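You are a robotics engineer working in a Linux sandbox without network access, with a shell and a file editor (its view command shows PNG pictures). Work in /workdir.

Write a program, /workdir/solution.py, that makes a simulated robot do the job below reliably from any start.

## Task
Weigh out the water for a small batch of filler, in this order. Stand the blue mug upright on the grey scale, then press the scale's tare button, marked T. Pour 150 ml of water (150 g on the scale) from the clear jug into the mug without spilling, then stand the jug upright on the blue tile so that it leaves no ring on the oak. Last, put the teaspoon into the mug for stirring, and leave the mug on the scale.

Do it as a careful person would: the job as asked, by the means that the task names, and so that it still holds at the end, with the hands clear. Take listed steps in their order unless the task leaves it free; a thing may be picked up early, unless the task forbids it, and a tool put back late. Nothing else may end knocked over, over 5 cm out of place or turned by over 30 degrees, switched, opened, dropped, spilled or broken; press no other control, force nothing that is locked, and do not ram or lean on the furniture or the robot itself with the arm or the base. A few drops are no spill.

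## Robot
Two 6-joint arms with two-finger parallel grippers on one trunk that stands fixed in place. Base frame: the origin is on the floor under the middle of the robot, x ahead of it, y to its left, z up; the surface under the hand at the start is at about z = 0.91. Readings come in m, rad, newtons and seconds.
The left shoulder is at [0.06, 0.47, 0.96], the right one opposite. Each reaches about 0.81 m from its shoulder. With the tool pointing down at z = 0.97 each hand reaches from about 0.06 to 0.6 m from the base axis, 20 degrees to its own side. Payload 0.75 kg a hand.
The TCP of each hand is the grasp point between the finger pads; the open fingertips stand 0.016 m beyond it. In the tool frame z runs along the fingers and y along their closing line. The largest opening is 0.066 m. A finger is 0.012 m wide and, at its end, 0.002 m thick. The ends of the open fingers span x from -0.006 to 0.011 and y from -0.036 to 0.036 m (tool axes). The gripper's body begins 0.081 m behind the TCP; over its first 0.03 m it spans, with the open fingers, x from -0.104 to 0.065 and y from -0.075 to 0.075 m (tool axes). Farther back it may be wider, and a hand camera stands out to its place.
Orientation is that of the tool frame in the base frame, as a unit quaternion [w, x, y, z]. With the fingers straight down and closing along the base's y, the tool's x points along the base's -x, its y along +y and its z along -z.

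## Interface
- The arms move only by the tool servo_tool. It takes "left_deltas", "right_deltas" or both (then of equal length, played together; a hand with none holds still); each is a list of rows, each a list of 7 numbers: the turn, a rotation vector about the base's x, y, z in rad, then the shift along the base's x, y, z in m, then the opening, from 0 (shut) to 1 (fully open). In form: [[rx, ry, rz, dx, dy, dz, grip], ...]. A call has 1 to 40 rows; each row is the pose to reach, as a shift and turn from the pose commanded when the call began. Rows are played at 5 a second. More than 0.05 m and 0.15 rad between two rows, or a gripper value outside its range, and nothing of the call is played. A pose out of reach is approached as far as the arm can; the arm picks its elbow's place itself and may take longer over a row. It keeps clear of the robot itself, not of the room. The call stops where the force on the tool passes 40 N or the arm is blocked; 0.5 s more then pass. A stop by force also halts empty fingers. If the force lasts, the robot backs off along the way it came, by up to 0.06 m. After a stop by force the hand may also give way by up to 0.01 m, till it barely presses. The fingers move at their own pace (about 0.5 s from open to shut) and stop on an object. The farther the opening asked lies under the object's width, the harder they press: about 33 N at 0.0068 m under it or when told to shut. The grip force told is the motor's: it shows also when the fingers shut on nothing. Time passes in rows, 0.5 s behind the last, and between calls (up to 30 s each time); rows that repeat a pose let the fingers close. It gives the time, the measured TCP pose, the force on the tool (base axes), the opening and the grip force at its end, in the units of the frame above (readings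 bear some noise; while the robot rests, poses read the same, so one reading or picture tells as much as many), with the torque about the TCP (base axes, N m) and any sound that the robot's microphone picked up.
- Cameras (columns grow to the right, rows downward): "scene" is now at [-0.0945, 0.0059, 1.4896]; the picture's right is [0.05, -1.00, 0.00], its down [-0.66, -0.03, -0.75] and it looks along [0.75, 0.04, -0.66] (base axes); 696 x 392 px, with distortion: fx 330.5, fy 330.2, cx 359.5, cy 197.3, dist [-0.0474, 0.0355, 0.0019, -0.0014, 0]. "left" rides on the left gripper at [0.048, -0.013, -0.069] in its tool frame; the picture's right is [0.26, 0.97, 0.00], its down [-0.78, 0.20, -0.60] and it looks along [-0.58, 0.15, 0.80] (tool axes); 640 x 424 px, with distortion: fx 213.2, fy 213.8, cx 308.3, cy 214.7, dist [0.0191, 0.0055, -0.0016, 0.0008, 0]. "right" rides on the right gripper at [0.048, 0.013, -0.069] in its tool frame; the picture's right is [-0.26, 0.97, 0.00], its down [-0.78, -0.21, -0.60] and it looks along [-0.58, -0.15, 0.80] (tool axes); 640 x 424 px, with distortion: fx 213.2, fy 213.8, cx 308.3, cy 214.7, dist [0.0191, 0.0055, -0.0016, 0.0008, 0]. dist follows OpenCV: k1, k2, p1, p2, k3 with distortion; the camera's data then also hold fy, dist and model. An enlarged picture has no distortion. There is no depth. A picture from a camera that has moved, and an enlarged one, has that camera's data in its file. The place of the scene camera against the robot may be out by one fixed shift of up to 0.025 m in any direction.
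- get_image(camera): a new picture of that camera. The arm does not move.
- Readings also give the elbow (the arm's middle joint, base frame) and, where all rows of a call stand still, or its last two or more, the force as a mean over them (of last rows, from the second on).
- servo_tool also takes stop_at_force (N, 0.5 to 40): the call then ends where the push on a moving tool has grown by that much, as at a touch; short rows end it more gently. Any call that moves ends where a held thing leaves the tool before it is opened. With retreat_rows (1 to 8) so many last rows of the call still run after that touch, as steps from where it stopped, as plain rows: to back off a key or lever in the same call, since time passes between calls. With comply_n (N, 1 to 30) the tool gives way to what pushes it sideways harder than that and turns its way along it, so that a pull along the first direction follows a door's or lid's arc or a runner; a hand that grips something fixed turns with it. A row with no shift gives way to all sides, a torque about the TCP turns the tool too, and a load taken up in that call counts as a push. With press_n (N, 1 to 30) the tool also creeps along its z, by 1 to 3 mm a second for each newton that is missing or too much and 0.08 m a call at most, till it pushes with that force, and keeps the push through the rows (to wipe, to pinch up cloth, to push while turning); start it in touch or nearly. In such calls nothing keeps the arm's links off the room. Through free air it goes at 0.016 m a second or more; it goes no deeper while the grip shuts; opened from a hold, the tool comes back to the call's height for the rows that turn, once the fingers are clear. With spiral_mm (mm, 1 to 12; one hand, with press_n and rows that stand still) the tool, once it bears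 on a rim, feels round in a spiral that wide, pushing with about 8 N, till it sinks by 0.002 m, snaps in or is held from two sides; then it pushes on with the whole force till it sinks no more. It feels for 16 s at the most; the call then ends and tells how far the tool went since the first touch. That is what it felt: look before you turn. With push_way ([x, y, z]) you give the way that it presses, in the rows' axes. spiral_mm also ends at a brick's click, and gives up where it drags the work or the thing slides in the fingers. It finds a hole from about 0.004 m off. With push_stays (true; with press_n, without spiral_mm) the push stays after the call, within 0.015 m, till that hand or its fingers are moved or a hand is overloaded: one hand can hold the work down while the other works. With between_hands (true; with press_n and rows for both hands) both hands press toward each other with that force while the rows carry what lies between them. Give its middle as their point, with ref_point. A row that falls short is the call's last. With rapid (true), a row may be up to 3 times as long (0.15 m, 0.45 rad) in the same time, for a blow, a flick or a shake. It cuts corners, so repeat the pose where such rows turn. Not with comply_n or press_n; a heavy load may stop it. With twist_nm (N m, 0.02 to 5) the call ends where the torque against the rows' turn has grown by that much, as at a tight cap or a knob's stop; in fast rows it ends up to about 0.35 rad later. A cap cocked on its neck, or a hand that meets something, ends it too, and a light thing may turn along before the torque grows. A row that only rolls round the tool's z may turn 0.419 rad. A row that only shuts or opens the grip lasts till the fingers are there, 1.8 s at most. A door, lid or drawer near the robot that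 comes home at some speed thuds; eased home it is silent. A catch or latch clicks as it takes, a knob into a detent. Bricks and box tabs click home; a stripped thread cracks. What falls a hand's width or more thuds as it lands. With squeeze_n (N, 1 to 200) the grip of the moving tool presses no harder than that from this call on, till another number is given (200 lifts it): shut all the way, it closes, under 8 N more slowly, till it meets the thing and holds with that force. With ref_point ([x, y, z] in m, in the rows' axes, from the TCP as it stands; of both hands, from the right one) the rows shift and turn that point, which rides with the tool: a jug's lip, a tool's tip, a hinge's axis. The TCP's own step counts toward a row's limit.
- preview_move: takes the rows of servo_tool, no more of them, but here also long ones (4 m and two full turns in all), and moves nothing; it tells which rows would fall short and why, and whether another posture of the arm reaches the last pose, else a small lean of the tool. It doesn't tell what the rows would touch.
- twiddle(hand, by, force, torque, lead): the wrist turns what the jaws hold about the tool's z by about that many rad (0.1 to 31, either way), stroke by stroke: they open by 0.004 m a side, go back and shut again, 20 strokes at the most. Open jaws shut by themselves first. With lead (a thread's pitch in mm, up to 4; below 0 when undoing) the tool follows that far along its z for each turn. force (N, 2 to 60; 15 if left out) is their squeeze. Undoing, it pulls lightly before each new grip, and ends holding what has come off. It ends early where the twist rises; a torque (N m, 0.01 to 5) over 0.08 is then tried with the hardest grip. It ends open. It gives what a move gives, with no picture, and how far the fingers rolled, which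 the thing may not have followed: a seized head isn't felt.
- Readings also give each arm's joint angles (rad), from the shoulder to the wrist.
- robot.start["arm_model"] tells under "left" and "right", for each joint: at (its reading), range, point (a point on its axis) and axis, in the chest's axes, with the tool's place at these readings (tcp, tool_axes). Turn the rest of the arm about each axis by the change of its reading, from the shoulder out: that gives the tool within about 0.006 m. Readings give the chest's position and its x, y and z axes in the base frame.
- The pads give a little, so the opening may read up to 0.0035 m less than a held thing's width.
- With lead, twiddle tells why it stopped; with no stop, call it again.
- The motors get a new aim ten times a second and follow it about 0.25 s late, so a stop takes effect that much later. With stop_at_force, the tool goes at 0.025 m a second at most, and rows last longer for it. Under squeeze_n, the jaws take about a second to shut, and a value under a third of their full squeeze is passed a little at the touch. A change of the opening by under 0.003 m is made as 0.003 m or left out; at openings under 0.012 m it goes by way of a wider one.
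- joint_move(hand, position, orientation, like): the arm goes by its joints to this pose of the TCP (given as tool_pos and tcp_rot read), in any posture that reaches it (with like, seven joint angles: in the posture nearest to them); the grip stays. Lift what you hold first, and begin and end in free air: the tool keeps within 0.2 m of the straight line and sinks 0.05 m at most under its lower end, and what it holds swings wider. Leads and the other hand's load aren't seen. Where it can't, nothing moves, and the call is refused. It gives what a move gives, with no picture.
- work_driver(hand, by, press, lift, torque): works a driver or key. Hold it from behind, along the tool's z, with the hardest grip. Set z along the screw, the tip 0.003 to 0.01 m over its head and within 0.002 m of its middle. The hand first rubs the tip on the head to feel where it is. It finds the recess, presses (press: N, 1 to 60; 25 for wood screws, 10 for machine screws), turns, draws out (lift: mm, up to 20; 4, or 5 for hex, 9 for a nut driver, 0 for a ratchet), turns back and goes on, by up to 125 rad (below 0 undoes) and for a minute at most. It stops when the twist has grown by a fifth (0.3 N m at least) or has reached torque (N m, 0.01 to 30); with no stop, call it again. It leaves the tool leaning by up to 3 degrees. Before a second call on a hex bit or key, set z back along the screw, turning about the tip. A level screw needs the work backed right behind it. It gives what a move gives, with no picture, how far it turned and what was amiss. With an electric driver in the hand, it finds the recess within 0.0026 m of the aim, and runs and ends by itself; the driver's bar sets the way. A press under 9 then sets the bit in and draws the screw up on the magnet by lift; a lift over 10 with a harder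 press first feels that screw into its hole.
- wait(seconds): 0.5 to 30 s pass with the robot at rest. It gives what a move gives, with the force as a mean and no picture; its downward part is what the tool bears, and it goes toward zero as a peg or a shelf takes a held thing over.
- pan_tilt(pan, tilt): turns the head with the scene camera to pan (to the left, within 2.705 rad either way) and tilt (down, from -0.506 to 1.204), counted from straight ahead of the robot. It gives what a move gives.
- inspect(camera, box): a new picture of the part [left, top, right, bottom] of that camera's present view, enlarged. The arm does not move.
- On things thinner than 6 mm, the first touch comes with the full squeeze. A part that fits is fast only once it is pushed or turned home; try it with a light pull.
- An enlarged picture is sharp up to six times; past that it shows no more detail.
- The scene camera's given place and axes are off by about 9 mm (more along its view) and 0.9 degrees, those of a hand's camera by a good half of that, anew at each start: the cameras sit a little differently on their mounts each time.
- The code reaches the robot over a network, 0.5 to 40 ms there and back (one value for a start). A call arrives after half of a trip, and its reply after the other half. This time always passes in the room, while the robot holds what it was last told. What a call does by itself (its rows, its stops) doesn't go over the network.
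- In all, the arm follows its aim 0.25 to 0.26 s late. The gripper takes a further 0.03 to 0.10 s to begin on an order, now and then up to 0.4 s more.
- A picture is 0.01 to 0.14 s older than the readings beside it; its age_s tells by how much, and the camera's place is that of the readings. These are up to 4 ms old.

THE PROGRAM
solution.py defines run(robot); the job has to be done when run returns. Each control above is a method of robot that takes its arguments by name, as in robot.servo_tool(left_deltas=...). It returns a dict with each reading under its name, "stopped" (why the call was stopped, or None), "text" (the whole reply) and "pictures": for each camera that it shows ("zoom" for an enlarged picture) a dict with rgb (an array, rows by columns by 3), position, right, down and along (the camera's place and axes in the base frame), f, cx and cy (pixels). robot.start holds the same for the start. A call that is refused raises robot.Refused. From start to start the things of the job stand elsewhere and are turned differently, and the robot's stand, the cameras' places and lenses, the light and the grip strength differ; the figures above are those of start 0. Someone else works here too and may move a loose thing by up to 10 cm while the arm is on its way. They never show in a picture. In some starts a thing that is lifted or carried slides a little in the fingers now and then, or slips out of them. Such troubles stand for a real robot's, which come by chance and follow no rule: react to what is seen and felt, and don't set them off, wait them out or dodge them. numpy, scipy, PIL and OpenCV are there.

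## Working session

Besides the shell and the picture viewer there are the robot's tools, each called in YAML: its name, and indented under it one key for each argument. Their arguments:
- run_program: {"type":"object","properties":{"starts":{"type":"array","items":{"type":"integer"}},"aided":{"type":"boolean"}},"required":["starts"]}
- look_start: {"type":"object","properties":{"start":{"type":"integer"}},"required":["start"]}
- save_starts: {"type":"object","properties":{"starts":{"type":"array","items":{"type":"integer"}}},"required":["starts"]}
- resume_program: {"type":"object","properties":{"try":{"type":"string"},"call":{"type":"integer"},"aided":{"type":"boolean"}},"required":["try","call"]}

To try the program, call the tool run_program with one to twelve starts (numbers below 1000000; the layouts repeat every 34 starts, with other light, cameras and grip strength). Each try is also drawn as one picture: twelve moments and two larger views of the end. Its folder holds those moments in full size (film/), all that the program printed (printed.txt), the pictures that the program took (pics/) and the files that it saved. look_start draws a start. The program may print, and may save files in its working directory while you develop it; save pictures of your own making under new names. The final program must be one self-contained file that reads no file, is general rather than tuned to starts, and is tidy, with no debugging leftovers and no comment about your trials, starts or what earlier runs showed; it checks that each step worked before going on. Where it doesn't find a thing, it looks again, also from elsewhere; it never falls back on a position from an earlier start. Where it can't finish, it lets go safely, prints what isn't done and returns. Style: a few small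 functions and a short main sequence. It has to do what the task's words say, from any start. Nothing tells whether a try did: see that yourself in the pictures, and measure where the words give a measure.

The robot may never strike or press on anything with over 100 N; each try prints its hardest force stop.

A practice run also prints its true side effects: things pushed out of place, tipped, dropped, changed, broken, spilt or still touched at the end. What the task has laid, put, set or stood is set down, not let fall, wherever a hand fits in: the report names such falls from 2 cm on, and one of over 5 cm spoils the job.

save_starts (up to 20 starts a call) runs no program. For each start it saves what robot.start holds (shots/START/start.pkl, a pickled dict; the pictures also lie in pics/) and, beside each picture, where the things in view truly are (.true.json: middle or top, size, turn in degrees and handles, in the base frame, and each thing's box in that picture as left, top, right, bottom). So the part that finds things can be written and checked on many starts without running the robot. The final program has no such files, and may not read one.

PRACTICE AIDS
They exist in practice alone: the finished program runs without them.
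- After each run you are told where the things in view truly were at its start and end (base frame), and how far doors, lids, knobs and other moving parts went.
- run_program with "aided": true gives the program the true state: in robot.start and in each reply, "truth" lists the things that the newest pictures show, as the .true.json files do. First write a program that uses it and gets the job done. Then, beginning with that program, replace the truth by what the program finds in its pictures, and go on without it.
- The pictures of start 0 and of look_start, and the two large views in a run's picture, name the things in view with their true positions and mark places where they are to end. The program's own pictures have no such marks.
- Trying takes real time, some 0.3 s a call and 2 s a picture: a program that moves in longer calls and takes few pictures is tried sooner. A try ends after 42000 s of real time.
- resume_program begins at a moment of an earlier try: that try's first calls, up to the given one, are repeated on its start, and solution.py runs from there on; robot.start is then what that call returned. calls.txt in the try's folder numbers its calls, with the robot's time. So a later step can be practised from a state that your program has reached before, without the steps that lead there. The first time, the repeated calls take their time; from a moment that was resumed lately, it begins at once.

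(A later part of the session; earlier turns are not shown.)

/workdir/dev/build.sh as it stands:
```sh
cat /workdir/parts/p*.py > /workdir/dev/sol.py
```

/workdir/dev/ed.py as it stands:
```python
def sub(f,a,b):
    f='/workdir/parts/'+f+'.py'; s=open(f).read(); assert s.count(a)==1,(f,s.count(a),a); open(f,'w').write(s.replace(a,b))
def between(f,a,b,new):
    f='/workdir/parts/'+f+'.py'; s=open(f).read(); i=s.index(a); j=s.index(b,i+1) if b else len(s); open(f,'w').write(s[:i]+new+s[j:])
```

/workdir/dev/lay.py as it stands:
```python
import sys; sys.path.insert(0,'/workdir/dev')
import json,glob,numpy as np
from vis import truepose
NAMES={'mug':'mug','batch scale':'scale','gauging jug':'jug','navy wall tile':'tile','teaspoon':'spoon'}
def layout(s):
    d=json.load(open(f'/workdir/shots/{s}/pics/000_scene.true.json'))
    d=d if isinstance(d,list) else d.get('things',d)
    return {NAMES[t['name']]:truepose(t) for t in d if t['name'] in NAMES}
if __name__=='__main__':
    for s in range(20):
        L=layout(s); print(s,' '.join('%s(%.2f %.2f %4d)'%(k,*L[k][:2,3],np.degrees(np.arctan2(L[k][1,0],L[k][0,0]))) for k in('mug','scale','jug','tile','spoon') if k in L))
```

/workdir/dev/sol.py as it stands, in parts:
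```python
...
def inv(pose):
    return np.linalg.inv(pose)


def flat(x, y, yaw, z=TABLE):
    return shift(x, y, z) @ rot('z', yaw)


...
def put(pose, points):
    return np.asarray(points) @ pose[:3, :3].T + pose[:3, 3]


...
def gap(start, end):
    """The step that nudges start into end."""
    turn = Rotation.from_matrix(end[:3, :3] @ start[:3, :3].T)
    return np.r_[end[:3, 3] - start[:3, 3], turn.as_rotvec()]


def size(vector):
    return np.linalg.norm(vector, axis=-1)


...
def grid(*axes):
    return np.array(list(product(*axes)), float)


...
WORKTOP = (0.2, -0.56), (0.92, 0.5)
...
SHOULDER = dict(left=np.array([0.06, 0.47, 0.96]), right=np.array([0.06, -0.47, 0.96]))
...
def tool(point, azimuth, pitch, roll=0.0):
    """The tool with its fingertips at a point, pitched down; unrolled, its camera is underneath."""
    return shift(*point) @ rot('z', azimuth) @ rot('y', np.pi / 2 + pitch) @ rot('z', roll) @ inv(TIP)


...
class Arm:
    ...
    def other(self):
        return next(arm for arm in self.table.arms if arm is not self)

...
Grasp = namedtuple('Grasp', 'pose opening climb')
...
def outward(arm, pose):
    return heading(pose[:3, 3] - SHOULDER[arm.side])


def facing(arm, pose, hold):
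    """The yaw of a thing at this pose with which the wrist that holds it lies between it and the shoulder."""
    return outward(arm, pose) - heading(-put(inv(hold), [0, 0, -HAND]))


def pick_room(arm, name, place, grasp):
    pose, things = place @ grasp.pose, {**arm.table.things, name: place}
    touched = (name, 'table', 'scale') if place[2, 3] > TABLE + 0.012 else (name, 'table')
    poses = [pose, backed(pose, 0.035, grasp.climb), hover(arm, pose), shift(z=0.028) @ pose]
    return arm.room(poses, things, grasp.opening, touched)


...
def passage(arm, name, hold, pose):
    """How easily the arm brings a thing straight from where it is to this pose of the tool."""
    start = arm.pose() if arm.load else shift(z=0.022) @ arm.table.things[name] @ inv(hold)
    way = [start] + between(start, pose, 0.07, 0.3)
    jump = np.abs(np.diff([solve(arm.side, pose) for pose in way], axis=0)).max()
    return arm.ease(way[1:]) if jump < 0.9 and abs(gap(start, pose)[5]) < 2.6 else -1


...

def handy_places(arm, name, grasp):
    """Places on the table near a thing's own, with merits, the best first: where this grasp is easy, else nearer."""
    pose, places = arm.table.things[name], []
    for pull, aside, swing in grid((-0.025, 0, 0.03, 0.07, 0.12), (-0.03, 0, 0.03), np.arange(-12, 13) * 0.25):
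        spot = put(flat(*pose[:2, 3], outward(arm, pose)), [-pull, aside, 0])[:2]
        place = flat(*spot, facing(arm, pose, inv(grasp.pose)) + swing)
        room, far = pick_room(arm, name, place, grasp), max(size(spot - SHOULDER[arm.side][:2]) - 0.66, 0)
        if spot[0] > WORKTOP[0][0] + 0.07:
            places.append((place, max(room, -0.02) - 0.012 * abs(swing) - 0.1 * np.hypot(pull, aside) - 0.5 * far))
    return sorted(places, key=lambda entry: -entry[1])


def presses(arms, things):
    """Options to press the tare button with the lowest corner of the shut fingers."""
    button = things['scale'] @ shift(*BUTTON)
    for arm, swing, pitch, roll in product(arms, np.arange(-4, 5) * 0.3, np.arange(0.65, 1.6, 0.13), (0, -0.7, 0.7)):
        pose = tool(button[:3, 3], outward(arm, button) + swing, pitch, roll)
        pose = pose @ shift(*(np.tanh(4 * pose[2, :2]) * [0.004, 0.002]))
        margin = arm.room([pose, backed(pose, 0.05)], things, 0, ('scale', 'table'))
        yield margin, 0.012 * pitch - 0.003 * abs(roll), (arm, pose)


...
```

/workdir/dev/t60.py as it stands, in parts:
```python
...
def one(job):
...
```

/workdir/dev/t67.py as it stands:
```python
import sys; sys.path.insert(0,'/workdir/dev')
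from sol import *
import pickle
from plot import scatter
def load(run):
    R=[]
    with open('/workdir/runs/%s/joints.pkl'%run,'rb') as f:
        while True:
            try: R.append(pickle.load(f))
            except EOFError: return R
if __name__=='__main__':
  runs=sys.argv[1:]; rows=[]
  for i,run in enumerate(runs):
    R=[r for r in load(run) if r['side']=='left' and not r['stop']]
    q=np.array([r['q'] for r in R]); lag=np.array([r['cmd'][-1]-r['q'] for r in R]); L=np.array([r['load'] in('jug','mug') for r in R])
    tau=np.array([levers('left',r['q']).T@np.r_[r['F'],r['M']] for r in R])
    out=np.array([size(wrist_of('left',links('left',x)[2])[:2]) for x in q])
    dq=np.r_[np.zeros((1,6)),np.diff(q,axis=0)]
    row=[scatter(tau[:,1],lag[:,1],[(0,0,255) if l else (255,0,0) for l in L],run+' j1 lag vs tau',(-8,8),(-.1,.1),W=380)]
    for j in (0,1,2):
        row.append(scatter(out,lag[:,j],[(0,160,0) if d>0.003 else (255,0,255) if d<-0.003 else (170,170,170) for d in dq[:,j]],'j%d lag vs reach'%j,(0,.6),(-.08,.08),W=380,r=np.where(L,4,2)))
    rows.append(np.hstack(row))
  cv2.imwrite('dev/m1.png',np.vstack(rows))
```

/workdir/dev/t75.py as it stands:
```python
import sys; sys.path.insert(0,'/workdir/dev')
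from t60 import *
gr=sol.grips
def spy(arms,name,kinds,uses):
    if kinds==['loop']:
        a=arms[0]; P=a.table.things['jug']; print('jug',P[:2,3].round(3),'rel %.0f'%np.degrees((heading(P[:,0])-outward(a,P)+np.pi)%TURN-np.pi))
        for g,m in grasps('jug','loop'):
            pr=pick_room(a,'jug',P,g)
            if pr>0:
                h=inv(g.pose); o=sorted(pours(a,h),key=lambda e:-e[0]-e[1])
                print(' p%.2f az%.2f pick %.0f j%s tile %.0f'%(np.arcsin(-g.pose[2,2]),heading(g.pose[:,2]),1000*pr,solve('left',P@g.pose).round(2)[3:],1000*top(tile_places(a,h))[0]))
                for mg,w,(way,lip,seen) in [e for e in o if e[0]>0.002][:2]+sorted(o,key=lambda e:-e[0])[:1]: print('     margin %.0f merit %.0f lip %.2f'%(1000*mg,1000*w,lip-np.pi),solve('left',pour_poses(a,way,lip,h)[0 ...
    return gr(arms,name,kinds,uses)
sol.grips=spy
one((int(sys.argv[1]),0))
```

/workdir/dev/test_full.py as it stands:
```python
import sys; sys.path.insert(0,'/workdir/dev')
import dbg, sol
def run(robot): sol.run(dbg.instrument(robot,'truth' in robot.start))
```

```bash
cd /workdir; cat > /tmp/e1.py <<'EOF'
import sys; sys.path.insert(0,'dev')
from ed import *
between('p6','def handy_places(','def presses(','''def handy_places(arm, name, grasp):
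    """Places on the table near a thing's own, with merits, the best first: where this grasp is easy, else nearer.

    A hand that holds a thing to one side of it has most freedom when it is turned to the other.
    """
    pose, hold, places = arm.table.things[name], inv(grasp.pose), []
    for pull, aside, swing in grid((-0.025, 0, 0.03, 0.07, 0.12), (-0.03, 0, 0.03), np.arange(-12, 13) * 0.25):
        spot = put(flat(*pose[:2, 3], outward(arm, pose)), [-pull, aside, 0])[:2]
        place = flat(*spot, facing(arm, pose, hold) - 7 * hold[1, 3] + swing)
        room, far = pick_room(arm, name, place, grasp), max(size(spot - SHOULDER[arm.side][:2]) - 0.66, 0)
        if spot[0] > WORKTOP[0][0] + 0.07:
            places.append((place, max(room, -0.02) - 0.012 * abs(swing) - 0.1 * np.hypot(pull, aside) - 0.5 * far))
    return sorted(places, key=lambda entry: -entry[1])


''')
sub('p6',"abs(gap(start, pose)[5]) < 2.6","abs(gap(start, pose)[5]) < 2.9")
EOF
python /tmp/e1.py; sh dev/build.sh; python dev/t75.py 13 | cut -c1-120 | grep -E "jug|pick";  time OMP_NUM_THREADS=1 python dev/t60.py "range(1,7)" mug,spoon,jug v | sed -E 's/n[0-9]+ [0-9]+\/[0-9]+,? ?//g'
```

```text
jug [0.493 0.178] rel 3
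jug [0.493 0.178] rel 122
 p0.35 az-1.72 pick 35 j[ 2.21  0.53 -2.44] tile 35
 p0.50 az-1.72 pick 33 j[ 1.75  0.38 -1.98] tile 35
 p0.70 az-1.72 pick 27 j[ 0.89  0.4  -1.11] tile 35
 p0.70 az-1.92 pick 12 j[ 0.39  0.23 -0.46] tile 35
13/0  ok r mug p1.05, n19 36/41, l jug p1.20, n36 22/22, l jug p0.35 loop-1.72, n14 31/53, n12 33/41, r spoon p1.40 [] 8
 0/1 spoon(0.360 -0.084 150) ok  ['prbu:12'] 5s
 8/1 spoon(0.438 -0.091 67) ok  ['tasp:12', 'remu:12'] 8s
11/1 spoon(0.374 0.037 123) ok  ['tasp:11', 'remu:11'] 4s
13/1 spoon(0.433 -0.153 102) FAIL add_spoon: there is no way to take the spoon  ['tasp:-1000'] 7s
 8/2 jug(0.525 0.147 44) ok  ['tasp:12', 'remu:12'] 8s
17/2 jug(0.507 0.023 -158) ok  ['taju:11'] 7s
 0/3 mug(0.430 -0.370 160) ok  ['prbu:12'] 5s
 8/3 mug(0.466 -0.254 96) ok  ['tasp:12', 'remu:12'] 9s
 0/4 spoon(0.345 0.054 170) ok  ['prbu:12'] 5s
 8/4 spoon(0.347 -0.061 70) ok  ['tasp:12', 'remu:12'] 8s
10/4 spoon(0.334 -0.019 -177) ok  ['tasp:10', 'remu:10'] 4s
 9/5 jug(0.310 0.428 92) ok  ['taju:11'] 7s
 8/5 jug(0.478 0.126 64) ok  ['tasp:12', 'remu:12'] 8s
12/5 jug(0.462 0.419 121) ok  ['popo:4'] 4s
 0/6 mug(0.474 -0.266 172) ok  ['prbu:12'] 5s
 8/6 mug(0.407 -0.194 78) ok  ['tasp:12', 'remu:12'] 10s
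16/6 mug(0.445 -0.236 -46) ok  ['tamu:11'] 5s
119 of 120 falls mean 30 >50: 0.02 >70: 0.01 n 77
real	6m16.081s
user	12m14.285s
sys	0m4.052s
```

```bash
cd /workdir; cat > /tmp/e1.py <<'EOF'
import sys; sys.path.insert(0,'dev')
from ed import *
between('p6',"    if kind == 'stem':","    # Only a flat hand",'''    if kind == 'stem':
        return [(Grasp(tool((-0.03, 0, 0.001), turn, pitch), opening, 1), opening - 0.03 - 0.02 * abs(pitch - 1.5))
                for turn, pitch, opening in grid((0, np.pi), (1.4, 0.85, 1.0, 1.2, 1.57, 1.75), (0.03, 0.02))]
''')
EOF
python /tmp/e1.py; sh dev/build.sh; python dev/lint.py; python -c "
import sys; sys.path.insert(0,'dev'); sys.argv=['','', 'mug,spoon,jug','v']
from t60 import *
one((13,1))"; cp dev/test_full.py solution.py
```

```text
unused ['_', '__init__']
undefined []
zoom unused locals {'name'}
1707 lines; longest 132 over 120: 16
```

run_program:
  starts: [10,34,37,43,52,69,71,103,106,13,17,19]
  aided: true

```text
start 10: the program ran to its end; ended at 400 s after 453 calls; force stops 0; side effects: none; picture: runs/053_start10/film.png
truly, at the start (base frame, m): mug middle [0.521, -0.221, 0.957], turned -173.0 degrees; batch scale middle [0.542, -0.028, 0.919], turned -77.0 degrees; batch scale tare button middle [0.471, -0.101, 0.929], slid to -0.0 (shut 0.0, open 0.002); gauging jug middle [0.4, 0.346, 0.97], turned 105.0 degrees; navy wall tile middle [0.577, 0.346, 0.914], turned 73.0 degrees; teaspoon middle [0.306, 0.04, 0.917], turned 175.0 degrees
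truly, at the end (base frame, m): mug middle [0.554, -0.038, 0.975], turned -106.0 degrees; batch scale middle [0.542, -0.028, 0.919], turned -77.0 degrees; batch scale tare button middle [0.471, -0.101, 0.929], slid to -0.0 (shut 0.0, open 0.002); gauging jug middle [0.562, 0.364, 0.978], turned 117.0 degrees; navy wall tile middle [0.577, 0.346, 0.914], turned 73.0 degrees; teaspoon middle [0.552, -0.012, 0.991], turned -58.0 degrees
truly, parts that move: batch scale tare button slides from 0 (shut) to 2 (open) mm: -0 at the start, -0 to 2 on the way, -0 at the end
Trying to put the teaspoon into the mug: the spoon is not in the mug.
Trying to put the teaspoon into the mug: there is no way to take the spoon.
Trying to put the teaspoon into the mug: there is no way to take the spoon.
Trying to put the teaspoon into the mug: there is no way to take the spoon.
Trying to put the teaspoon into the mug: there is no way to take the spoon.
Trying to put the teaspoon into the mug: there is no way to take the spoon.
Trying to put the teaspoon into the mug: there is no way to take the spoon.
Trying to put the teaspoon into the mug: there is no way to take the spoon.
Not done: put the teaspoon into the mug

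start 34: the program ran to its end; ended at 369 s after 374 calls; force stops 0; side effects: none; picture: runs/053_start34/film.png
truly, at the start (base frame, m): mug middle [0.447, -0.3, 0.957], turned 163.0 degrees; batch scale middle [0.541, -0.045, 0.919], turned 100.0 degrees; gauging jug middle [0.391, 0.188, 0.97], turned -172.0 degrees; navy wall tile middle [0.629, 0.229, 0.914], turned 17.0 degrees; teaspoon middle [0.321, -0.019, 0.917], turned 156.0 degrees
truly, at the end (base frame, m): mug middle [0.509, -0.051, 0.975], turned -169.0 degrees; batch scale middle [0.541, -0.045, 0.919], turned 100.0 degrees; batch scale tare button middle [0.616, 0.024, 0.929], slid to -0.0 (shut 0.0, open 0.002); gauging jug middle [0.605, 0.233, 0.978], turned 172.0 degrees; navy wall tile middle [0.629, 0.229, 0.914], turned 17.0 degrees; teaspoon middle [0.538, -0.034, 0.997], turned -117.0 degrees
truly, parts that move: batch scale tare button slides from 0 (shut) to 2 (open) mm: -0 at the start, -0 to 2 on the way, -0 at the end
Trying to put the teaspoon into the mug: the spoon is not in the mug.
Trying to put the teaspoon into the mug: there is no way to take the spoon.
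Trying to put the teaspoon into the mug: there is no way to take the spoon.
Trying to put the teaspoon into the mug: there is no way to take the spoon.
Trying to put the teaspoon into the mug: there is no way to take the spoon.
Trying to put the teaspoon into the mug: there is no way to take the spoon.
Trying to put the teaspoon into the mug: there is no way to take the spoon.
Trying to put the teaspoon into the mug: there is no way to take the spoon.
Not done: put the teaspoon into the mug

start 37: the program ran to its end; ended at 458 s after 488 calls; force stops 0; side effects: none; picture: runs/053_start37/film.png
truly, at the start (base frame, m): mug middle [0.486, -0.212, 0.957], turned -142.0 degrees; batch scale middle [0.58, 0.006, 0.919], turned -90.0 degrees; batch scale tare button middle [0.494, -0.049, 0.929], slid to -0.0 (shut 0.0, open 0.002); gauging jug middle [0.425, 0.194, 0.97], turned -123.0 degrees; navy wall tile middle [0.682, 0.252, 0.914], turned -96.0 degrees; teaspoon middle [0.344, -0.086, 0.917], turned -54.0 degrees
truly, at the end (base frame, m): mug middle [0.582, -0.005, 0.975], turned -133.0 degrees; batch scale middle [0.58, 0.006, 0.919], turned -90.0 degrees; gauging jug middle [0.667, 0.267, 0.978], turned 123.0 degrees; navy wall tile middle [0.682, 0.252, 0.914], turned -96.0 degrees; teaspoon middle [0.62, 0.018, 1.002], turned -163.0 degrees
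truly, parts that move: batch scale tare button slides from 0 (shut) to 2 (open) mm: -0 at the start, -0 to 2 on the way, -0 at the end
Trying to stand the mug on the scale: the mug has slid in the right hand.
Trying to put the teaspoon into the mug: the spoon is no longer where it was.
Trying to put the teaspoon into the mug: the spoon is not in the mug.
Trying to put the teaspoon into the mug: there is no way to take the spoon.
Trying to put the teaspoon into the mug: there is no way to take the spoon.
Trying to put the teaspoon into the mug: there is no way to take the spoon.
Trying to put the teaspoon into the mug: there is no way to take the spoon.
Trying to put the teaspoon into the mug: there is no way to take the spoon.
Trying to put the teaspoon into the mug: there is no way to take the spoon.
Not done: put the teaspoon into the mug

start 43: the program ran to its end; ended at 474 s after 520 calls; force stops 0; side effects: none; picture: runs/053_start43/film.png
truly, at the start (base frame, m): mug middle [0.566, -0.098, 0.957], turned 1.0 degrees; batch scale middle [0.555, 0.09, 0.919], turned -158.0 degrees; batch scale tare button middle [0.472, 0.149, 0.929], slid to -0.0 (shut 0.0, open 0.002); gauging jug middle [0.38, 0.384, 0.97], turned 88.0 degrees; navy wall tile middle [0.682, 0.332, 0.914], turned -4.0 degrees; teaspoon middle [0.316, 0.06, 0.917], turned 145.0 degrees
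truly, at the end (base frame, m): mug middle [0.55, 0.065, 0.975], turned -127.0 degrees; batch scale middle [0.555, 0.09, 0.919], turned -158.0 degrees; batch scale tare button middle [0.472, 0.149, 0.929], slid to -0.0 (shut 0.0, open 0.002); gauging jug middle [0.679, 0.353, 0.978], turned 85.0 degrees; navy wall tile middle [0.682, 0.332, 0.914], turned -4.0 degrees; teaspoon middle [0.578, 0.066, 0.998], turned 124.0 degrees
truly, parts that move: batch scale tare button slides from 0 (shut) to 2 (open) mm: -0 at the start, -0 to 2 on the way, -0 at the end
Trying to stand the mug on the scale: the handle of the mug points elsewhere.
Trying to pour the water: the jug has slid in the left hand.
Trying to put the teaspoon into the mug: the spoon is not in the mug.
Trying to put the teaspoon into the mug: there is no way to take the spoon.
Trying to put the teaspoon into the mug: there is no way to take the spoon.
Trying to put the teaspoon into the mug: there is no way to take the spoon.
Trying to put the teaspoon into the mug: there is no way to take the spoon.
Trying to put the teaspoon into the mug: there is no way to take the spoon.
Trying to put the teaspoon into the mug: there is no way to take the spoon.
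Trying to put the teaspoon into the mug: there is no way to take the spoon.
Not done: put the teaspoon into the mug

start 52: the program ran to its end; ended at 326 s after 368 calls; force stops 0; side effects: none; picture: runs/053_start52/film.png
truly, at the start (base frame, m): mug middle [0.593, -0.295, 0.957], turned 135.0 degrees; batch scale middle [0.64, 0.052, 0.919], turned -20.0 degrees; batch scale tare button middle [0.662, -0.048, 0.929], slid to -0.0 (shut 0.0, open 0.002); gauging jug middle [0.441, 0.298, 0.97], turned 83.0 degrees; navy wall tile middle [0.752, 0.325, 0.914], turned 23.0 degrees; teaspoon middle [0.416, 0.1, 0.917], turned 56.0 degrees
truly, at the end (base frame, m): mug middle [0.58, 0.028, 0.975], turned -140.0 degrees; batch scale middle [0.64, 0.052, 0.919], turned -20.0 degrees; batch scale tare button middle [0.662, -0.048, 0.929], slid to -0.0 (shut 0.0, open 0.002); gauging jug middle [0.754, 0.344, 0.978], turned 86.0 degrees; navy wall tile middle [0.752, 0.325, 0.914], turned 23.0 degrees; teaspoon middle [0.616, 0.031, 1.0], turned 156.0 degrees
truly, parts that move: batch scale tare button slides from 0 (shut) to 2 (open) mm: -0 at the start, -0 to 2 on the way, -0 at the end
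Trying to put the teaspoon into the mug: the spoon is not in the mug.
Trying to put the teaspoon into the mug: there is no way to take the spoon.
Trying to put the teaspoon into the mug: there is no way to take the spoon.
Trying to put the teaspoon into the mug: there is no way to take the spoon.
Trying to put the teaspoon into the mug: there is no way to take the spoon.
Trying to put the teaspoon into the mug: there is no way to take the spoon.
Trying to put the teaspoon into the mug: there is no way to take the spoon.
Trying to put the teaspoon into the mug: there is no way to take the spoon.
Not done: put the teaspoon into the mug

start 69: the program ran to its end; ended at 469 s after 504 calls; force stops 0; side effects: none; picture: runs/053_start69/film.png
truly, at the start (base frame, m): mug middle [0.743, -0.348, 0.957], turned -58.0 degrees; batch scale middle [0.65, -0.108, 0.919], turned -82.0 degrees; batch scale tare button middle [0.573, -0.175, 0.929], slid to -0.0 (shut 0.0, open 0.002); gauging jug middle [0.474, 0.128, 0.97], turned 154.0 degrees; navy wall tile middle [0.739, 0.156, 0.914], turned -83.0 degrees; teaspoon middle [0.442, -0.229, 0.917], turned -125.0 degrees
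truly, at the end (base frame, m): mug middle [0.611, -0.089, 0.975], turned -111.0 degrees; batch scale middle [0.65, -0.108, 0.919], turned -82.0 degrees; batch scale tare button middle [0.573, -0.175, 0.929], slid to -0.0 (shut 0.0, open 0.002); gauging jug middle [0.727, 0.173, 0.978], turned 103.0 degrees; navy wall tile middle [0.739, 0.156, 0.914], turned -83.0 degrees; teaspoon middle [0.635, -0.067, 0.997], turned -162.0 degrees
truly, parts that move: batch scale tare button slides from 0 (shut) to 2 (open) mm: -0 at the start, -0 to 2 on the way, -0 at the end
Trying to stand the mug on the scale: the mug has slid in the right hand.
Trying to put the teaspoon into the mug: the spoon is not in the mug.
Trying to put the teaspoon into the mug: there is no way to take the spoon.
Trying to put the teaspoon into the mug: there is no way to take the spoon.
Trying to put the teaspoon into the mug: there is no way to take the spoon.
Trying to put the teaspoon into the mug: there is no way to take the spoon.
Trying to put the teaspoon into the mug: there is no way to take the spoon.
Trying to put the teaspoon into the mug: there is no way to take the spoon.
Trying to put the teaspoon into the mug: there is no way to take the spoon.
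Not done: put the teaspoon into the mug

start 71: the program ran to its end; ended at 425 s after 457 calls; force stops 0; side effects: none; picture: runs/053_start71/film.png
truly, at the start (base frame, m): mug middle [0.486, -0.212, 0.957], turned -142.0 degrees; batch scale middle [0.58, 0.006, 0.919], turned -90.0 degrees; batch scale tare button middle [0.494, -0.049, 0.929], slid to -0.0 (shut 0.0, open 0.002); gauging jug middle [0.425, 0.194, 0.97], turned -123.0 degrees; navy wall tile middle [0.682, 0.252, 0.914], turned -96.0 degrees; teaspoon middle [0.344, -0.086, 0.917], turned -54.0 degrees
truly, at the end (base frame, m): mug middle [0.571, -0.05, 0.975], turned -118.0 degrees; batch scale middle [0.58, 0.006, 0.919], turned -90.0 degrees; batch scale tare button middle [0.494, -0.049, 0.929], slid to -0.0 (shut 0.0, open 0.002); gauging jug middle [0.671, 0.27, 0.978], turned 103.0 degrees; navy wall tile middle [0.682, 0.252, 0.914], turned -96.0 degrees; teaspoon middle [0.601, -0.028, 0.999], turned -155.0 degrees
truly, parts that move: batch scale tare button slides from 0 (shut) to 2 (open) mm: -0 at the start, -0 to 2 on the way, -0 at the end
Trying to stand the mug on the scale: the mug is no longer where it was.
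Trying to put the teaspoon into the mug: the spoon is not in the mug.
Trying to put the teaspoon into the mug: there is no way to take the spoon.
Trying to put the teaspoon into the mug: there is no way to take the spoon.
Trying to put the teaspoon into the mug: there is no way to take the spoon.
Trying to put the teaspoon into the mug: there is no way to take the spoon.
Trying to put the teaspoon into the mug: there is no way to take the spoon.
Trying to put the teaspoon into the mug: there is no way to take the spoon.
Trying to put the teaspoon into the mug: there is no way to take the spoon.
Not done: put the teaspoon into the mug

start 103: the program ran to its end; ended at 363 s after 410 calls; force stops 0; side effects: none; picture: runs/053_start103/film.png
truly, at the start (base frame, m): mug middle [0.743, -0.348, 0.957], turned -58.0 degrees; batch scale middle [0.65, -0.108, 0.919], turned -82.0 degrees; batch scale tare button middle [0.573, -0.175, 0.929], slid to -0.0 (shut 0.0, open 0.002); gauging jug middle [0.474, 0.128, 0.97], turned 154.0 degrees; navy wall tile middle [0.739, 0.156, 0.914], turned -83.0 degrees; teaspoon middle [0.442, -0.229, 0.917], turned -125.0 degrees
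truly, at the end (base frame, m): mug middle [0.597, -0.073, 0.975], turned -171.0 degrees; batch scale middle [0.65, -0.108, 0.919], turned -82.0 degrees; batch scale tare button middle [0.573, -0.175, 0.929], slid to -0.0 (shut 0.0, open 0.002); gauging jug middle [0.725, 0.173, 0.978], turned 114.0 degrees; navy wall tile middle [0.739, 0.156, 0.914], turned -83.0 degrees; teaspoon middle [0.629, -0.056, 0.998], turned -131.0 degrees
truly, parts that move: batch scale tare button slides from 0 (shut) to 2 (open) mm: -0 at the start, -0 to 2 on the way, -0 at the end
Trying to put the teaspoon into the mug: the spoon is not in the mug.
Trying to put the teaspoon into the mug: there is no way to take the spoon.
Trying to put the teaspoon into the mug: there is no way to take the spoon.
Trying to put the teaspoon into the mug: there is no way to take the spoon.
Trying to put the teaspoon into the mug: there is no way to take the spoon.
Trying to put the teaspoon into the mug: there is no way to take the spoon.
Trying to put the teaspoon into the mug: there is no way to take the spoon.
Trying to put the teaspoon into the mug: there is no way to take the spoon.
Not done: put the teaspoon into the mug

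start 106: the program ran to its end; ended at 387 s after 381 calls; force stops 0; side effects: none; picture: runs/053_start106/film.png
truly, at the start (base frame, m): mug middle [0.605, -0.237, 0.957], turned 90.0 degrees; batch scale middle [0.647, -0.011, 0.919], turned -6.0 degrees; batch scale tare button middle [0.692, -0.103, 0.929], slid to -0.0 (shut 0.0, open 0.002); gauging jug middle [0.513, 0.315, 0.97], turned 152.0 degrees; navy wall tile middle [0.719, 0.349, 0.914], turned -38.0 degrees; teaspoon middle [0.448, 0.069, 0.917], turned -69.0 degrees
truly, at the end (base frame, m): mug middle [0.6, -0.01, 0.975], turned -141.0 degrees; batch scale middle [0.647, -0.011, 0.919], turned -6.0 degrees; batch scale tare button middle [0.692, -0.103, 0.929], slid to -0.0 (shut 0.0, open 0.002); gauging jug middle [0.702, 0.369, 0.978], turned 113.0 degrees; navy wall tile middle [0.719, 0.349, 0.914], turned -38.0 degrees; teaspoon middle [0.603, 0.022, 0.998], turned -49.0 degrees
truly, parts that move: batch scale tare button slides from 0 (shut) to 2 (open) mm: -0 at the start, -0 to 2 on the way, -0 at the end
Done, with 151 g of water in the mug.

start 13: the program ran to its end; ended at 387 s after 422 calls; force stops 0; side effects: none; picture: runs/053_start13/film.png
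truly, at the start (base frame, m): mug middle [0.615, -0.343, 0.957], turned 26.0 degrees; batch scale middle [0.544, -0.098, 0.919], turned 6.0 degrees; batch scale tare button middle [0.607, -0.178, 0.929], slid to -0.0 (shut 0.0, open 0.002); gauging jug middle [0.513, 0.166, 0.97], turned -31.0 degrees; navy wall tile middle [0.681, 0.158, 0.914], turned -180.0 degrees; teaspoon middle [0.389, -0.174, 0.917], turned 112.0 degrees
truly, at the end (base frame, m): mug middle [0.553, -0.08, 0.975], turned 24.0 degrees; batch scale middle [0.544, -0.098, 0.919], turned 6.0 degrees; batch scale tare button middle [0.607, -0.178, 0.929], slid to -0.0 (shut 0.0, open 0.002); gauging jug middle [0.675, 0.181, 0.978], turned 100.0 degrees; navy wall tile middle [0.681, 0.158, 0.914], turned -180.0 degrees; teaspoon middle [0.557, -0.078, 0.999], turned -153.0 degrees
truly, parts that move: batch scale tare button slides from 0 (shut) to 2 (open) mm: -0 at the start, -0 to 2 on the way, -0 at the end
Trying to put the teaspoon into the mug: the spoon is not in the mug.
Trying to put the teaspoon into the mug: there is no way to take the spoon.
Trying to put the teaspoon into the mug: there is no way to take the spoon.
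Trying to put the teaspoon into the mug: there is no way to take the spoon.
Trying to put the teaspoon into the mug: there is no way to take the spoon.
Trying to put the teaspoon into the mug: there is no way to take the spoon.
Trying to put the teaspoon into the mug: there is no way to take the spoon.
Trying to put the teaspoon into the mug: there is no way to take the spoon.
Not done: put the teaspoon into the mug

start 17: the program ran to its end; ended at 438 s after 478 calls; force stops 0; side effects: none; picture: runs/053_start17/film.png
truly, at the start (base frame, m): mug middle [0.672, -0.342, 0.957], turned 56.0 degrees; batch scale middle [0.615, -0.1, 0.919], turned -90.0 degrees; batch scale tare button middle [0.529, -0.155, 0.929], slid to -0.0 (shut 0.0, open 0.002); gauging jug middle [0.432, 0.082, 0.97], turned -165.0 degrees; navy wall tile middle [0.755, 0.182, 0.914], turned 162.0 degrees; teaspoon middle [0.445, -0.257, 0.917], turned -100.0 degrees
truly, at the end (base frame, m): mug middle [0.57, -0.061, 0.975], turned -166.0 degrees; batch scale middle [0.615, -0.1, 0.919], turned -90.0 degrees; batch scale tare button middle [0.529, -0.155, 0.929], slid to -0.0 (shut 0.0, open 0.002); gauging jug middle [0.723, 0.172, 0.978], turned -160.0 degrees; navy wall tile middle [0.755, 0.182, 0.914], turned 162.0 degrees; teaspoon middle [0.606, -0.042, 1.0], turned -128.0 degrees
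truly, parts that move: batch scale tare button slides from 0 (shut) to 2 (open) mm: -0 at the start, -0 to 2 on the way, -0 at the end
Trying to pour the water: there is no way to pour.
Trying to put the teaspoon into the mug: the spoon is not in the mug.
Trying to put the teaspoon into the mug: there is no way to take the spoon.
Trying to put the teaspoon into the mug: there is no way to take the spoon.
Trying to put the teaspoon into the mug: there is no way to take the spoon.
Trying to put the teaspoon into the mug: there is no way to take the spoon.
Trying to put the teaspoon into the mug: there is no way to take the spoon.
Trying to put the teaspoon into the mug: there is no way to take the spoon.
Trying to put the teaspoon into the mug: there is no way to take the spoon.
Not done: put the teaspoon into the mug

start 19: the program ran to its end; ended at 606 s after 676 calls; force stops 18, the hardest at 40 N; side effects: none; picture: runs/053_start19/film.png
truly, at the start (base frame, m): mug middle [0.448, -0.417, 0.957], turned 116.0 degrees; batch scale middle [0.537, -0.168, 0.919], turned -104.0 degrees; batch scale tare button middle [0.44, -0.201, 0.929], slid to -0.0 (shut 0.0, open 0.002); gauging jug middle [0.377, 0.064, 0.97], turned -9.0 degrees; navy wall tile middle [0.644, 0.009, 0.914], turned -8.0 degrees; teaspoon middle [0.332, -0.351, 0.917], turned 100.0 degrees
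truly, at the end (base frame, m): mug middle [0.518, -0.103, 0.975], turned 106.0 degrees; batch scale middle [0.537, -0.168, 0.919], turned -104.0 degrees; batch scale tare button middle [0.44, -0.201, 0.929], slid to -0.0 (shut 0.0, open 0.002); gauging jug middle [0.649, 0.031, 0.978], turned 70.0 degrees; navy wall tile middle [0.644, 0.009, 0.914], turned -8.0 degrees; teaspoon middle [0.543, -0.109, 0.999], turned -155.0 degrees
truly, parts that move: batch scale tare button slides from 0 (shut) to 2 (open) mm: -0 at the start, -0 to 2 on the way, -0 at the end
Trying to pour the water: the handle of the jug points elsewhere.
Trying to pour the water: the left arm was stopped in row 3 (left hand): the force on the tool passed its limit at 40 N (the readings are from after the stop); the commanded pose is now the measured one.
Trying to pour the water: the left arm was stopped in row 3 (left hand): the force on the tool passed its limit at 40 N (the readings are from after the stop); the commanded pose is now the measured one.
Trying to pour the water: the left arm was stopped in row 3 (left hand): the force on the tool passed its limit at 40 N (the readings are from after the stop); the commanded pose is now the measured one.
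Trying to put the teaspoon into the mug: the spoon is not in the mug.
Trying to put the teaspoon into the mug: there is no way to take the spoon.
Trying to put the teaspoon into the mug: there is no way to take the spoon.
Trying to put the teaspoon into the mug: there is no way to take the spoon.
Trying to put the teaspoon into the mug: there is no way to take the spoon.
Trying to put the teaspoon into the mug: there is no way to take the spoon.
Trying to put the teaspoon into the mug: there is no way to take the spoon.
Trying to put the teaspoon into the mug: there is no way to take the spoon.
Not done: put the teaspoon into the mug
```

```bash
cd /workdir; for s in 10 34 37 43 52 69 71 103 106 13 17 19; do echo -n "$s: "; awk '/STEP put the teaspoon/{f=1} f&&/>> weigh/{g=1} g&&/search spoon/{print p; print; exit} g&&/locate spoon/{p=p" "$4$5$6$7" "$9}' runs/053_start$s/log.txt | tr '\n' ' '; echo; done; for s in 10 34 37 43 52 69 71 103 106 13 17 19; do echo -n "$s: "; awk '/>> stream/{f=1} /STEP stand the jug/{f=0} f&&/read_display/{printf "%s ",$4}' runs/053_start$s/log.txt | sed -E 's/(0 )+/0.. /'; echo; done
```

```text
10:  (631-112928y180 0.37 (238430910y-93 0.31 (608432910y-150 0.39    -- search spoon (631 -112 928 y180 t0) 
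34:  (72311910y-169 0.75 (684-146910y128 0.22    -- search spoon (723 11 910 y-169 t0) 
37:  (86427910y-178 0.43 (768357910y18 0.38 (258-409910y-97 0.23    -- search spoon (864 27 910 y-178 t0) 
43:  (826472910y22 0.42 (218431910y-93 0.31 (58330928y-172 0.41    -- search spoon (826 472 910 y22 t0) 
52:  (86237910y177 0.67 (824430910y-153 0.31 (902463910y22 0.41    -- search spoon (862 37 910 y177 t0) 
69:  (855-83910y-179 0.77 (654-159928y-179 0.25 (610-134928y151 0.45    -- search spoon (855 -83 910 y-179 t0) 
71:  (826-23910y-176 0.63 (663-113910y13 0.20 (264-332910y-99 0.19    -- search spoon (826 -23 910 y-176 t0) 
103:  (826-58910y-176 0.79 (823247910y10 0.41    -- search spoon (826 -58 910 y-176 t0) 
106:  (222418910y-93 0.36 (632-49928y-179 0.35 (828484910y23 0.34    -- search spoon False 
13:  (771-90910y178 0.74    -- search spoon (771 -90 910 y178 t0) 
17:  (838-31910y-176 0.57 (320463910y-167 0.16 (323466910y-13 0.06    -- search spoon (838 -31 910 y-176 t0) 
19:  (726-161910y174 0.64 (595-91910y150 0.26    -- search spoon (726 -161 910 y174 t0) 
10: 0.. 9 21 32 46 58 71 85 99 113 127 138 150 
34: 0.. 8 20 28 42 56 70 84 100 113 126 140 148 
37: 0.. 3 14 24 36 48 58 74 87 100 114 129 141 151 
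43: 0.. 4 13 24 37 50 61 74 90 102 116 127 140 151 151 
52: 0.. 11 21 33 49 59 78 88 101 113 125 138 149 
69: 0.. 3 13 24 37 46 62 74 88 104 116 129 143 151 
71: 0.. 3 10 19 32 44 59 72 84 100 114 127 140 148 
103: 0.. 3 6 13 21 33 47 60 75 89 101 115 128 139 151 
106: 0.. 6 14 26 38 52 63 78 91 105 119 132 144 151 
13: 0.. 6 15 27 39 49 64 84 96 105 118 132 146 151 
17: 0.. 7 18 31 48 59 70 87 99 110 123 134 152 
19: 0.. 3 4 6 14 25 41 53 65 76 90 100 116 129 141 151 
```

```bash
cd /workdir; awk '/STEP pour/{f=1} /STEP stand the jug/{f=0} f' runs/053_start19/log.txt | grep -E "STOP|>>|track|spin|update (jug|mug)" | cut -c1-135 | head -60
```

```text
   -- update mug True (509 -146 928 y106 t0)
   -- update jug True (342 45 910 y38 t0)
   >> take jug
   -- spin jug (342 45 910 y38 t0) (342 45 910 y-11 t0)
   >> recover
   >> release
   -- update jug True (342 45 910 y-10 t0)
   -- update mug True (509 -146 928 y106 t0)
   -- update mug True (509 -146 928 y106 t0)
   -- update jug True (342 45 910 y-10 t0)
   >> take jug
   -- spin jug (342 45 910 y-10 t0) (342 45 910 y-10 t0)
   -- track 8 (345 44 925 y-9 t2) ERR [-2.  -2.5 -2.8] yaw -8 tilt 5
   -- update mug True (509 -146 928 y106 t0)
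   -- track 6 (590 -79 960 y64 t4) ERR [ 4.8  0.5 -0.3] yaw 64 tilt 3
145 servo_tool t168.9 l n3 p[ 635.2   13.  1040.7] F[ 0.8 -1.1 -0.9] w8.8 H[ 18 -57  25] t7 f946 STOP stopped in row 3 (left hand): the
147 servo_tool t171.0 l n3 p[ 636.3   11.4 1063.9] F[-15.5   6.7  -2.5] w8.8 H[ 18 -58  24] t11 f962 STOP stopped in row 3 (left hand):
148 servo_tool t172.1 l n3 p[ 634.3    9.4 1061.8] F[-1.3 -1.  -1.4] w8.8 H[ 16 -58  24] t13 f957 STOP stopped in row 3 (left hand): th
150 servo_tool t174.4 l n3 p[ 632.2    5.6 1069. ] F[ 6.8 -5.1  1.6] w8.8 H[ 15 -58  24] t19 f954 STOP stopped in row 3 (left hand): th
151 servo_tool t175.8 l n3 p[ 633.3    9.1 1067.9] F[ 6.7 -3.3  2.5] w8.8 H[ 16 -59  24] t16 f958 STOP stopped in row 3 (left hand): th
152 servo_tool t177.2 l n3 p[ 632.     8.7 1071.4] F[-1.9  1.  -1.3] w8.8 H[ 17 -58  24] t16 f962 STOP stopped in row 3 (left hand): th
   >> recover
   >> put_back
   -- track 3 (586 -83 963 y64 t1) ERR [3.6 0.2 0.3] yaw 65 tilt 0
   >> set_down
161 servo_tool t185.2 l n3 p[ 627.6   38.  1001.6] F[-19.2  11.1  -0.7] w8.8 H[ 22 -56  26] t0 f918 STOP stopped in row 3 (left hand): 
   -- track 7 (337 41 930 y-9 t5) ERR [-1.7 -1.7 -1.9] yaw -8 tilt 3
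   >> release
   -- update mug True (509 -146 928 y106 t0)
   -- update jug True (343 46 910 y-10 t0)
   -- update mug True (509 -146 928 y106 t0)
   -- update jug True (343 46 910 y-11 t0)
   >> take jug
   -- spin jug (343 46 910 y-11 t0) (343 46 910 y-11 t0)
   -- track 4 (347 49 925 y-12 t1) ERR [ 2.  -0.4 -1.1] yaw -10 tilt 3
   -- update mug True (509 -146 928 y106 t0)
   -- track 6 (592 -87 961 y63 t3) ERR [ 3.7  0.3 -0.4] yaw 63 tilt 3
236 servo_tool t258.0 l n3 p[ 642.5    5.8 1049.7] F[-10.    6.   -2.7] w8.5 H[ 18 -58  24] t10 f948 STOP stopped in row 1 (left hand):
237 servo_tool t259.1 l n3 p[ 640.8    6.4 1037.7] F[-11.    7.7  -4.4] w8.5 H[ 18 -58  24] t10 f937 STOP stopped in row 3 (left hand):
238 servo_tool t260.6 l n3 p[ 641.1    5.9 1041.9] F[-3.9  3.3 -3. ] w8.5 H[ 18 -58  24] t11 f939 STOP stopped in row 3 (left hand): th
239 servo_tool t261.7 l n3 p[ 641.3    6.2 1038.5] F[-3.3  0.4 -1.6] w8.5 H[ 18 -58  23] t11 f934 STOP stopped in row 3 (left hand): th
   >> recover
   >> put_back
   -- track 2 (591 -87 965 y61 t1) ERR [ 3.4 -0.4 -0.4] yaw 63 tilt 1
   >> set_down
246 servo_tool t267.4 l n3 p[ 637.3   27.1 1007.1] F[-20.7  12.1  -1.2] w8.5 H[ 21 -57  24] t1 f923 STOP stopped in row 3 (left hand): 
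   -- track 8 (342 47 929 y-13 t2) ERR [-2.4 -0.5 -2.7] yaw -11 tilt 4
   >> release
   -- update mug True (509 -146 928 y106 t0)
   -- update jug True (343 45 910 y-9 t0)
   -- update mug True (509 -146 928 y106 t0)
   -- update jug True (343 45 910 y-10 t0)
   >> take jug
   -- spin jug (343 45 910 y-10 t0) (343 45 910 y-10 t0)
   -- track 5 (344 44 925 y-10 t2) ERR [-1.8 -1.9 -1.3] yaw -9 tilt 4
   -- update mug True (509 -146 928 y106 t0)
   -- track 5 (591 -79 963 y62 t3) ERR [ 5.4 -0.2 -1.7] yaw 64 tilt 3
318 servo_tool t337.6 l n3 p[ 637.5   13.5 1033.8] F[-20.3   9.9  -4.7] w8.8 H[ 18 -58  23] t8 f937 STOP stopped in row 3 (left hand): 
319 servo_tool t338.8 l n3 p[ 637.1   13.9 1030.8] F[-18.9   7.6  -3.2] w8.8 H[ 19 -58  24] t8 f934 STOP stopped in row 3 (left hand): 
320 servo_tool t340.1 l n3 p[ 637.1   15.  1031.6] F[-12.4   3.6  -4.1] w8.8 H[ 17 -58  23] t10 f933 STOP stopped in row 3 (left hand):
```

```bash
cd /workdir; cat dev/t71.py; python dev/t71.py 053_start19 136 163 | cut -c1-200; grep -n -B3 "locate spoon (723" runs/053_start34/log.txt | head -5; ls runs/053_start34/pics | tail -5
```

```text
import sys; sys.path.insert(0,'/workdir/dev')
from t67 import *
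np.set_printoptions(precision=1,suppress=True,linewidth=220)
R=load(sys.argv[1]); lo,hi=int(sys.argv[2]),int(sys.argv[3]); prev=None
for r in R:
    if lo<=r['n']<=hi:
        L=levers(r['side'],r['q']); tau=L.T@np.r_[r['F'],r['M']]
        print(r['n'],'r%.3f'%size(wrist_of(r['side'],links(r['side'],r['q'])[2])),'q',r['q'].round(2).tolist(),'lag',(1000*(r['cmd'][-1]-r['q'])).round().astype(int).tolist(),'F%.0f'%size(np.array(r['F'])),'tau',tau,'rows',len(r['cmd']),'sag',(1000*r['sag'][1:3]).round(),'STOP'*bool(r['stop']))
136 r0.531 q [-0.48, 0.82, 1.0, -1.44, 0.55, 1.59] lag [-3, -8, -28, 18, -6, -41] F22 tau [-1.9 -1.1  3.3  1.1  2.4  0.4] rows 3 sag [-11.   2.] 
137 r0.556 q [-0.58, 0.91, 0.82, -1.1, 0.32, 1.15] lag [-2, -9, -30, 37, -1, -58] F22 tau [-1.6 -1.5  2.6  0.3  2.   0.1] rows 3 sag [-11.   2.] 
138 r0.570 q [-0.61, 0.94, 0.69, -0.74, 0.31, 0.75] lag [-3, -7, -32, 34, 1, -51] F25 tau [-3.   0.1  3.7  0.2  2.8  0.1] rows 1 sag [-11.   2.] 
139 r0.570 q [-0.61, 0.96, 0.69, -0.7, 0.33, 0.69] lag [-2, -11, -12, 18, 2, -36] F7 tau [-0.5 -0.3  0.7  0.2  0.4  0.1] rows 1 sag [-0.  2.] 
145 r0.567 q [-0.62, 0.96, 0.72, -0.64, 0.29, 0.7] lag [-10, -88, -11, 90, -25, -76] F2 tau [-0.2  0.7  0.3  0.3 -0.   0.3] rows 3 sag [-0.  2.] STOP
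146 r0.571 q [-0.63, 0.94, 0.69, -0.55, 0.28, 0.63] lag [-6, -74, 21, 3, -17, -2] F31 tau [ 4.  10.9  3.2  0.6 -0.3  0.1] rows 3 sag [-0.  2.] 
147 r0.571 q [-0.64, 0.94, 0.69, -0.49, 0.28, 0.61] lag [-24, -97, 29, 148, -43, -82] F17 tau [-3.1 -0.1  2.2  0.2  1.5  0.3] rows 3 sag [-0.  2.] STOP
148 r0.569 q [-0.65, 0.94, 0.7, -0.44, 0.26, 0.59] lag [-14, -94, 16, 98, -23, -67] F2 tau [-1.   0.8  0.5  0.2  0.1  0.2] rows 3 sag [-0.  2.] STOP
149 r0.570 q [-0.66, 0.94, 0.69, -0.31, 0.25, 0.48] lag [-4, -91, 24, -38, -19, 43] F23 tau [ 0.5 12.4  5.7  0.5  1.4  0.2] rows 3 sag [-0.  2.] 
150 r0.570 q [-0.67, 0.93, 0.69, -0.23, 0.24, 0.48] lag [-20, -107, 15, 142, -20, -94] F9 tau [ 0.3 -0.3 -1.4  0.2 -0.8  0.2] rows 3 sag [-0.  2.] STOP
151 r0.569 q [-0.66, 0.93, 0.7, -0.32, 0.24, 0.51] lag [4, -82, 13, -65, -7, 36] F8 tau [ 1.1 -0.7 -1.4  0.3 -0.6  0.2] rows 3 sag [-0.  2.] STOP
152 r0.569 q [-0.66, 0.92, 0.7, -0.35, 0.24, 0.54] lag [3, -76, 11, -33, -7, 5] F3 tau [-0.2  0.4  0.5  0.1  0.1  0.1] rows 3 sag [-0.  2.] STOP
153 r0.569 q [-0.66, 0.9, 0.7, -0.35, 0.24, 0.51] lag [6, -53, 13, -36, -4, 38] F16 tau [-0.3  7.6  2.9  0.4  0.5  0.3] rows 3 sag [-0.  2.] 
154 r0.569 q [-0.64, 0.91, 0.7, -0.51, 0.27, 0.58] lag [7, 6, 10, -55, -2, 54] F1 tau [-0.5 -0.9 -0.7  0.2 -0.4  0.3] rows 3 sag [-0.  2.] 
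155 r0.568 q [-0.62, 0.92, 0.71, -0.68, 0.27, 0.66] lag [9, 10, -6, -48, 17, 39] F7 tau [-1.8 -1.5 -0.1  0.3  0.3  0.4] rows 3 sag [-0.  2.] 
156 r0.568 q [-0.61, 0.93, 0.71, -0.81, 0.29, 0.72] lag [7, 11, -10, -11, 16, 11] F7 tau [-1.8 -2.1 -0.6  0.2  0.2  0.3] rows 2 sag [-0.  2.] 
157 r0.565 q [-0.61, 0.95, 0.74, -0.82, 0.29, 0.76] lag [8, 13, -4, -22, 17, 21] F3 tau [ 0.1 -1.1 -1.2  0.3 -0.6  0.3] rows 1 sag [17. 21.] 
161 r0.546 q [-0.55, 0.93, 0.9, -1.3, 0.37, 1.31] lag [52, -105, 83, -183, 115, 197] F22 tau [-2.2 -0.4  3.5  0.6  2.1  0.1] rows 3 sag [17. 21.] STOP
162 r0.539 q [-0.51, 0.88, 0.95, -1.47, 0.47, 1.49] lag [5, -63, 35, -16, 14, 17] F28 tau [ 2.2  7.7  0.5  0.4 -2.8  0.2] rows 3 sag [17. 21.] 
163 r0.520 q [-0.4, 0.82, 1.08, -1.54, 0.72, 1.65] lag [4, -49, 16, 1, 13, 6] F27 tau [ 2.7  6.2 -0.9  0.1 -3.7  0.3] rows 3 sag [17. 21.] 
516-   -- update mug True (541 -26 928 y-170 t0)
517-300 inspect scene
518-301 inspect scene
519:   -- locate spoon (723 11 910 y-169 t0) 0.75
--
400_zoom.png
401_zoom.json
401_zoom.png
402_zoom.json
402_zoom.png
```

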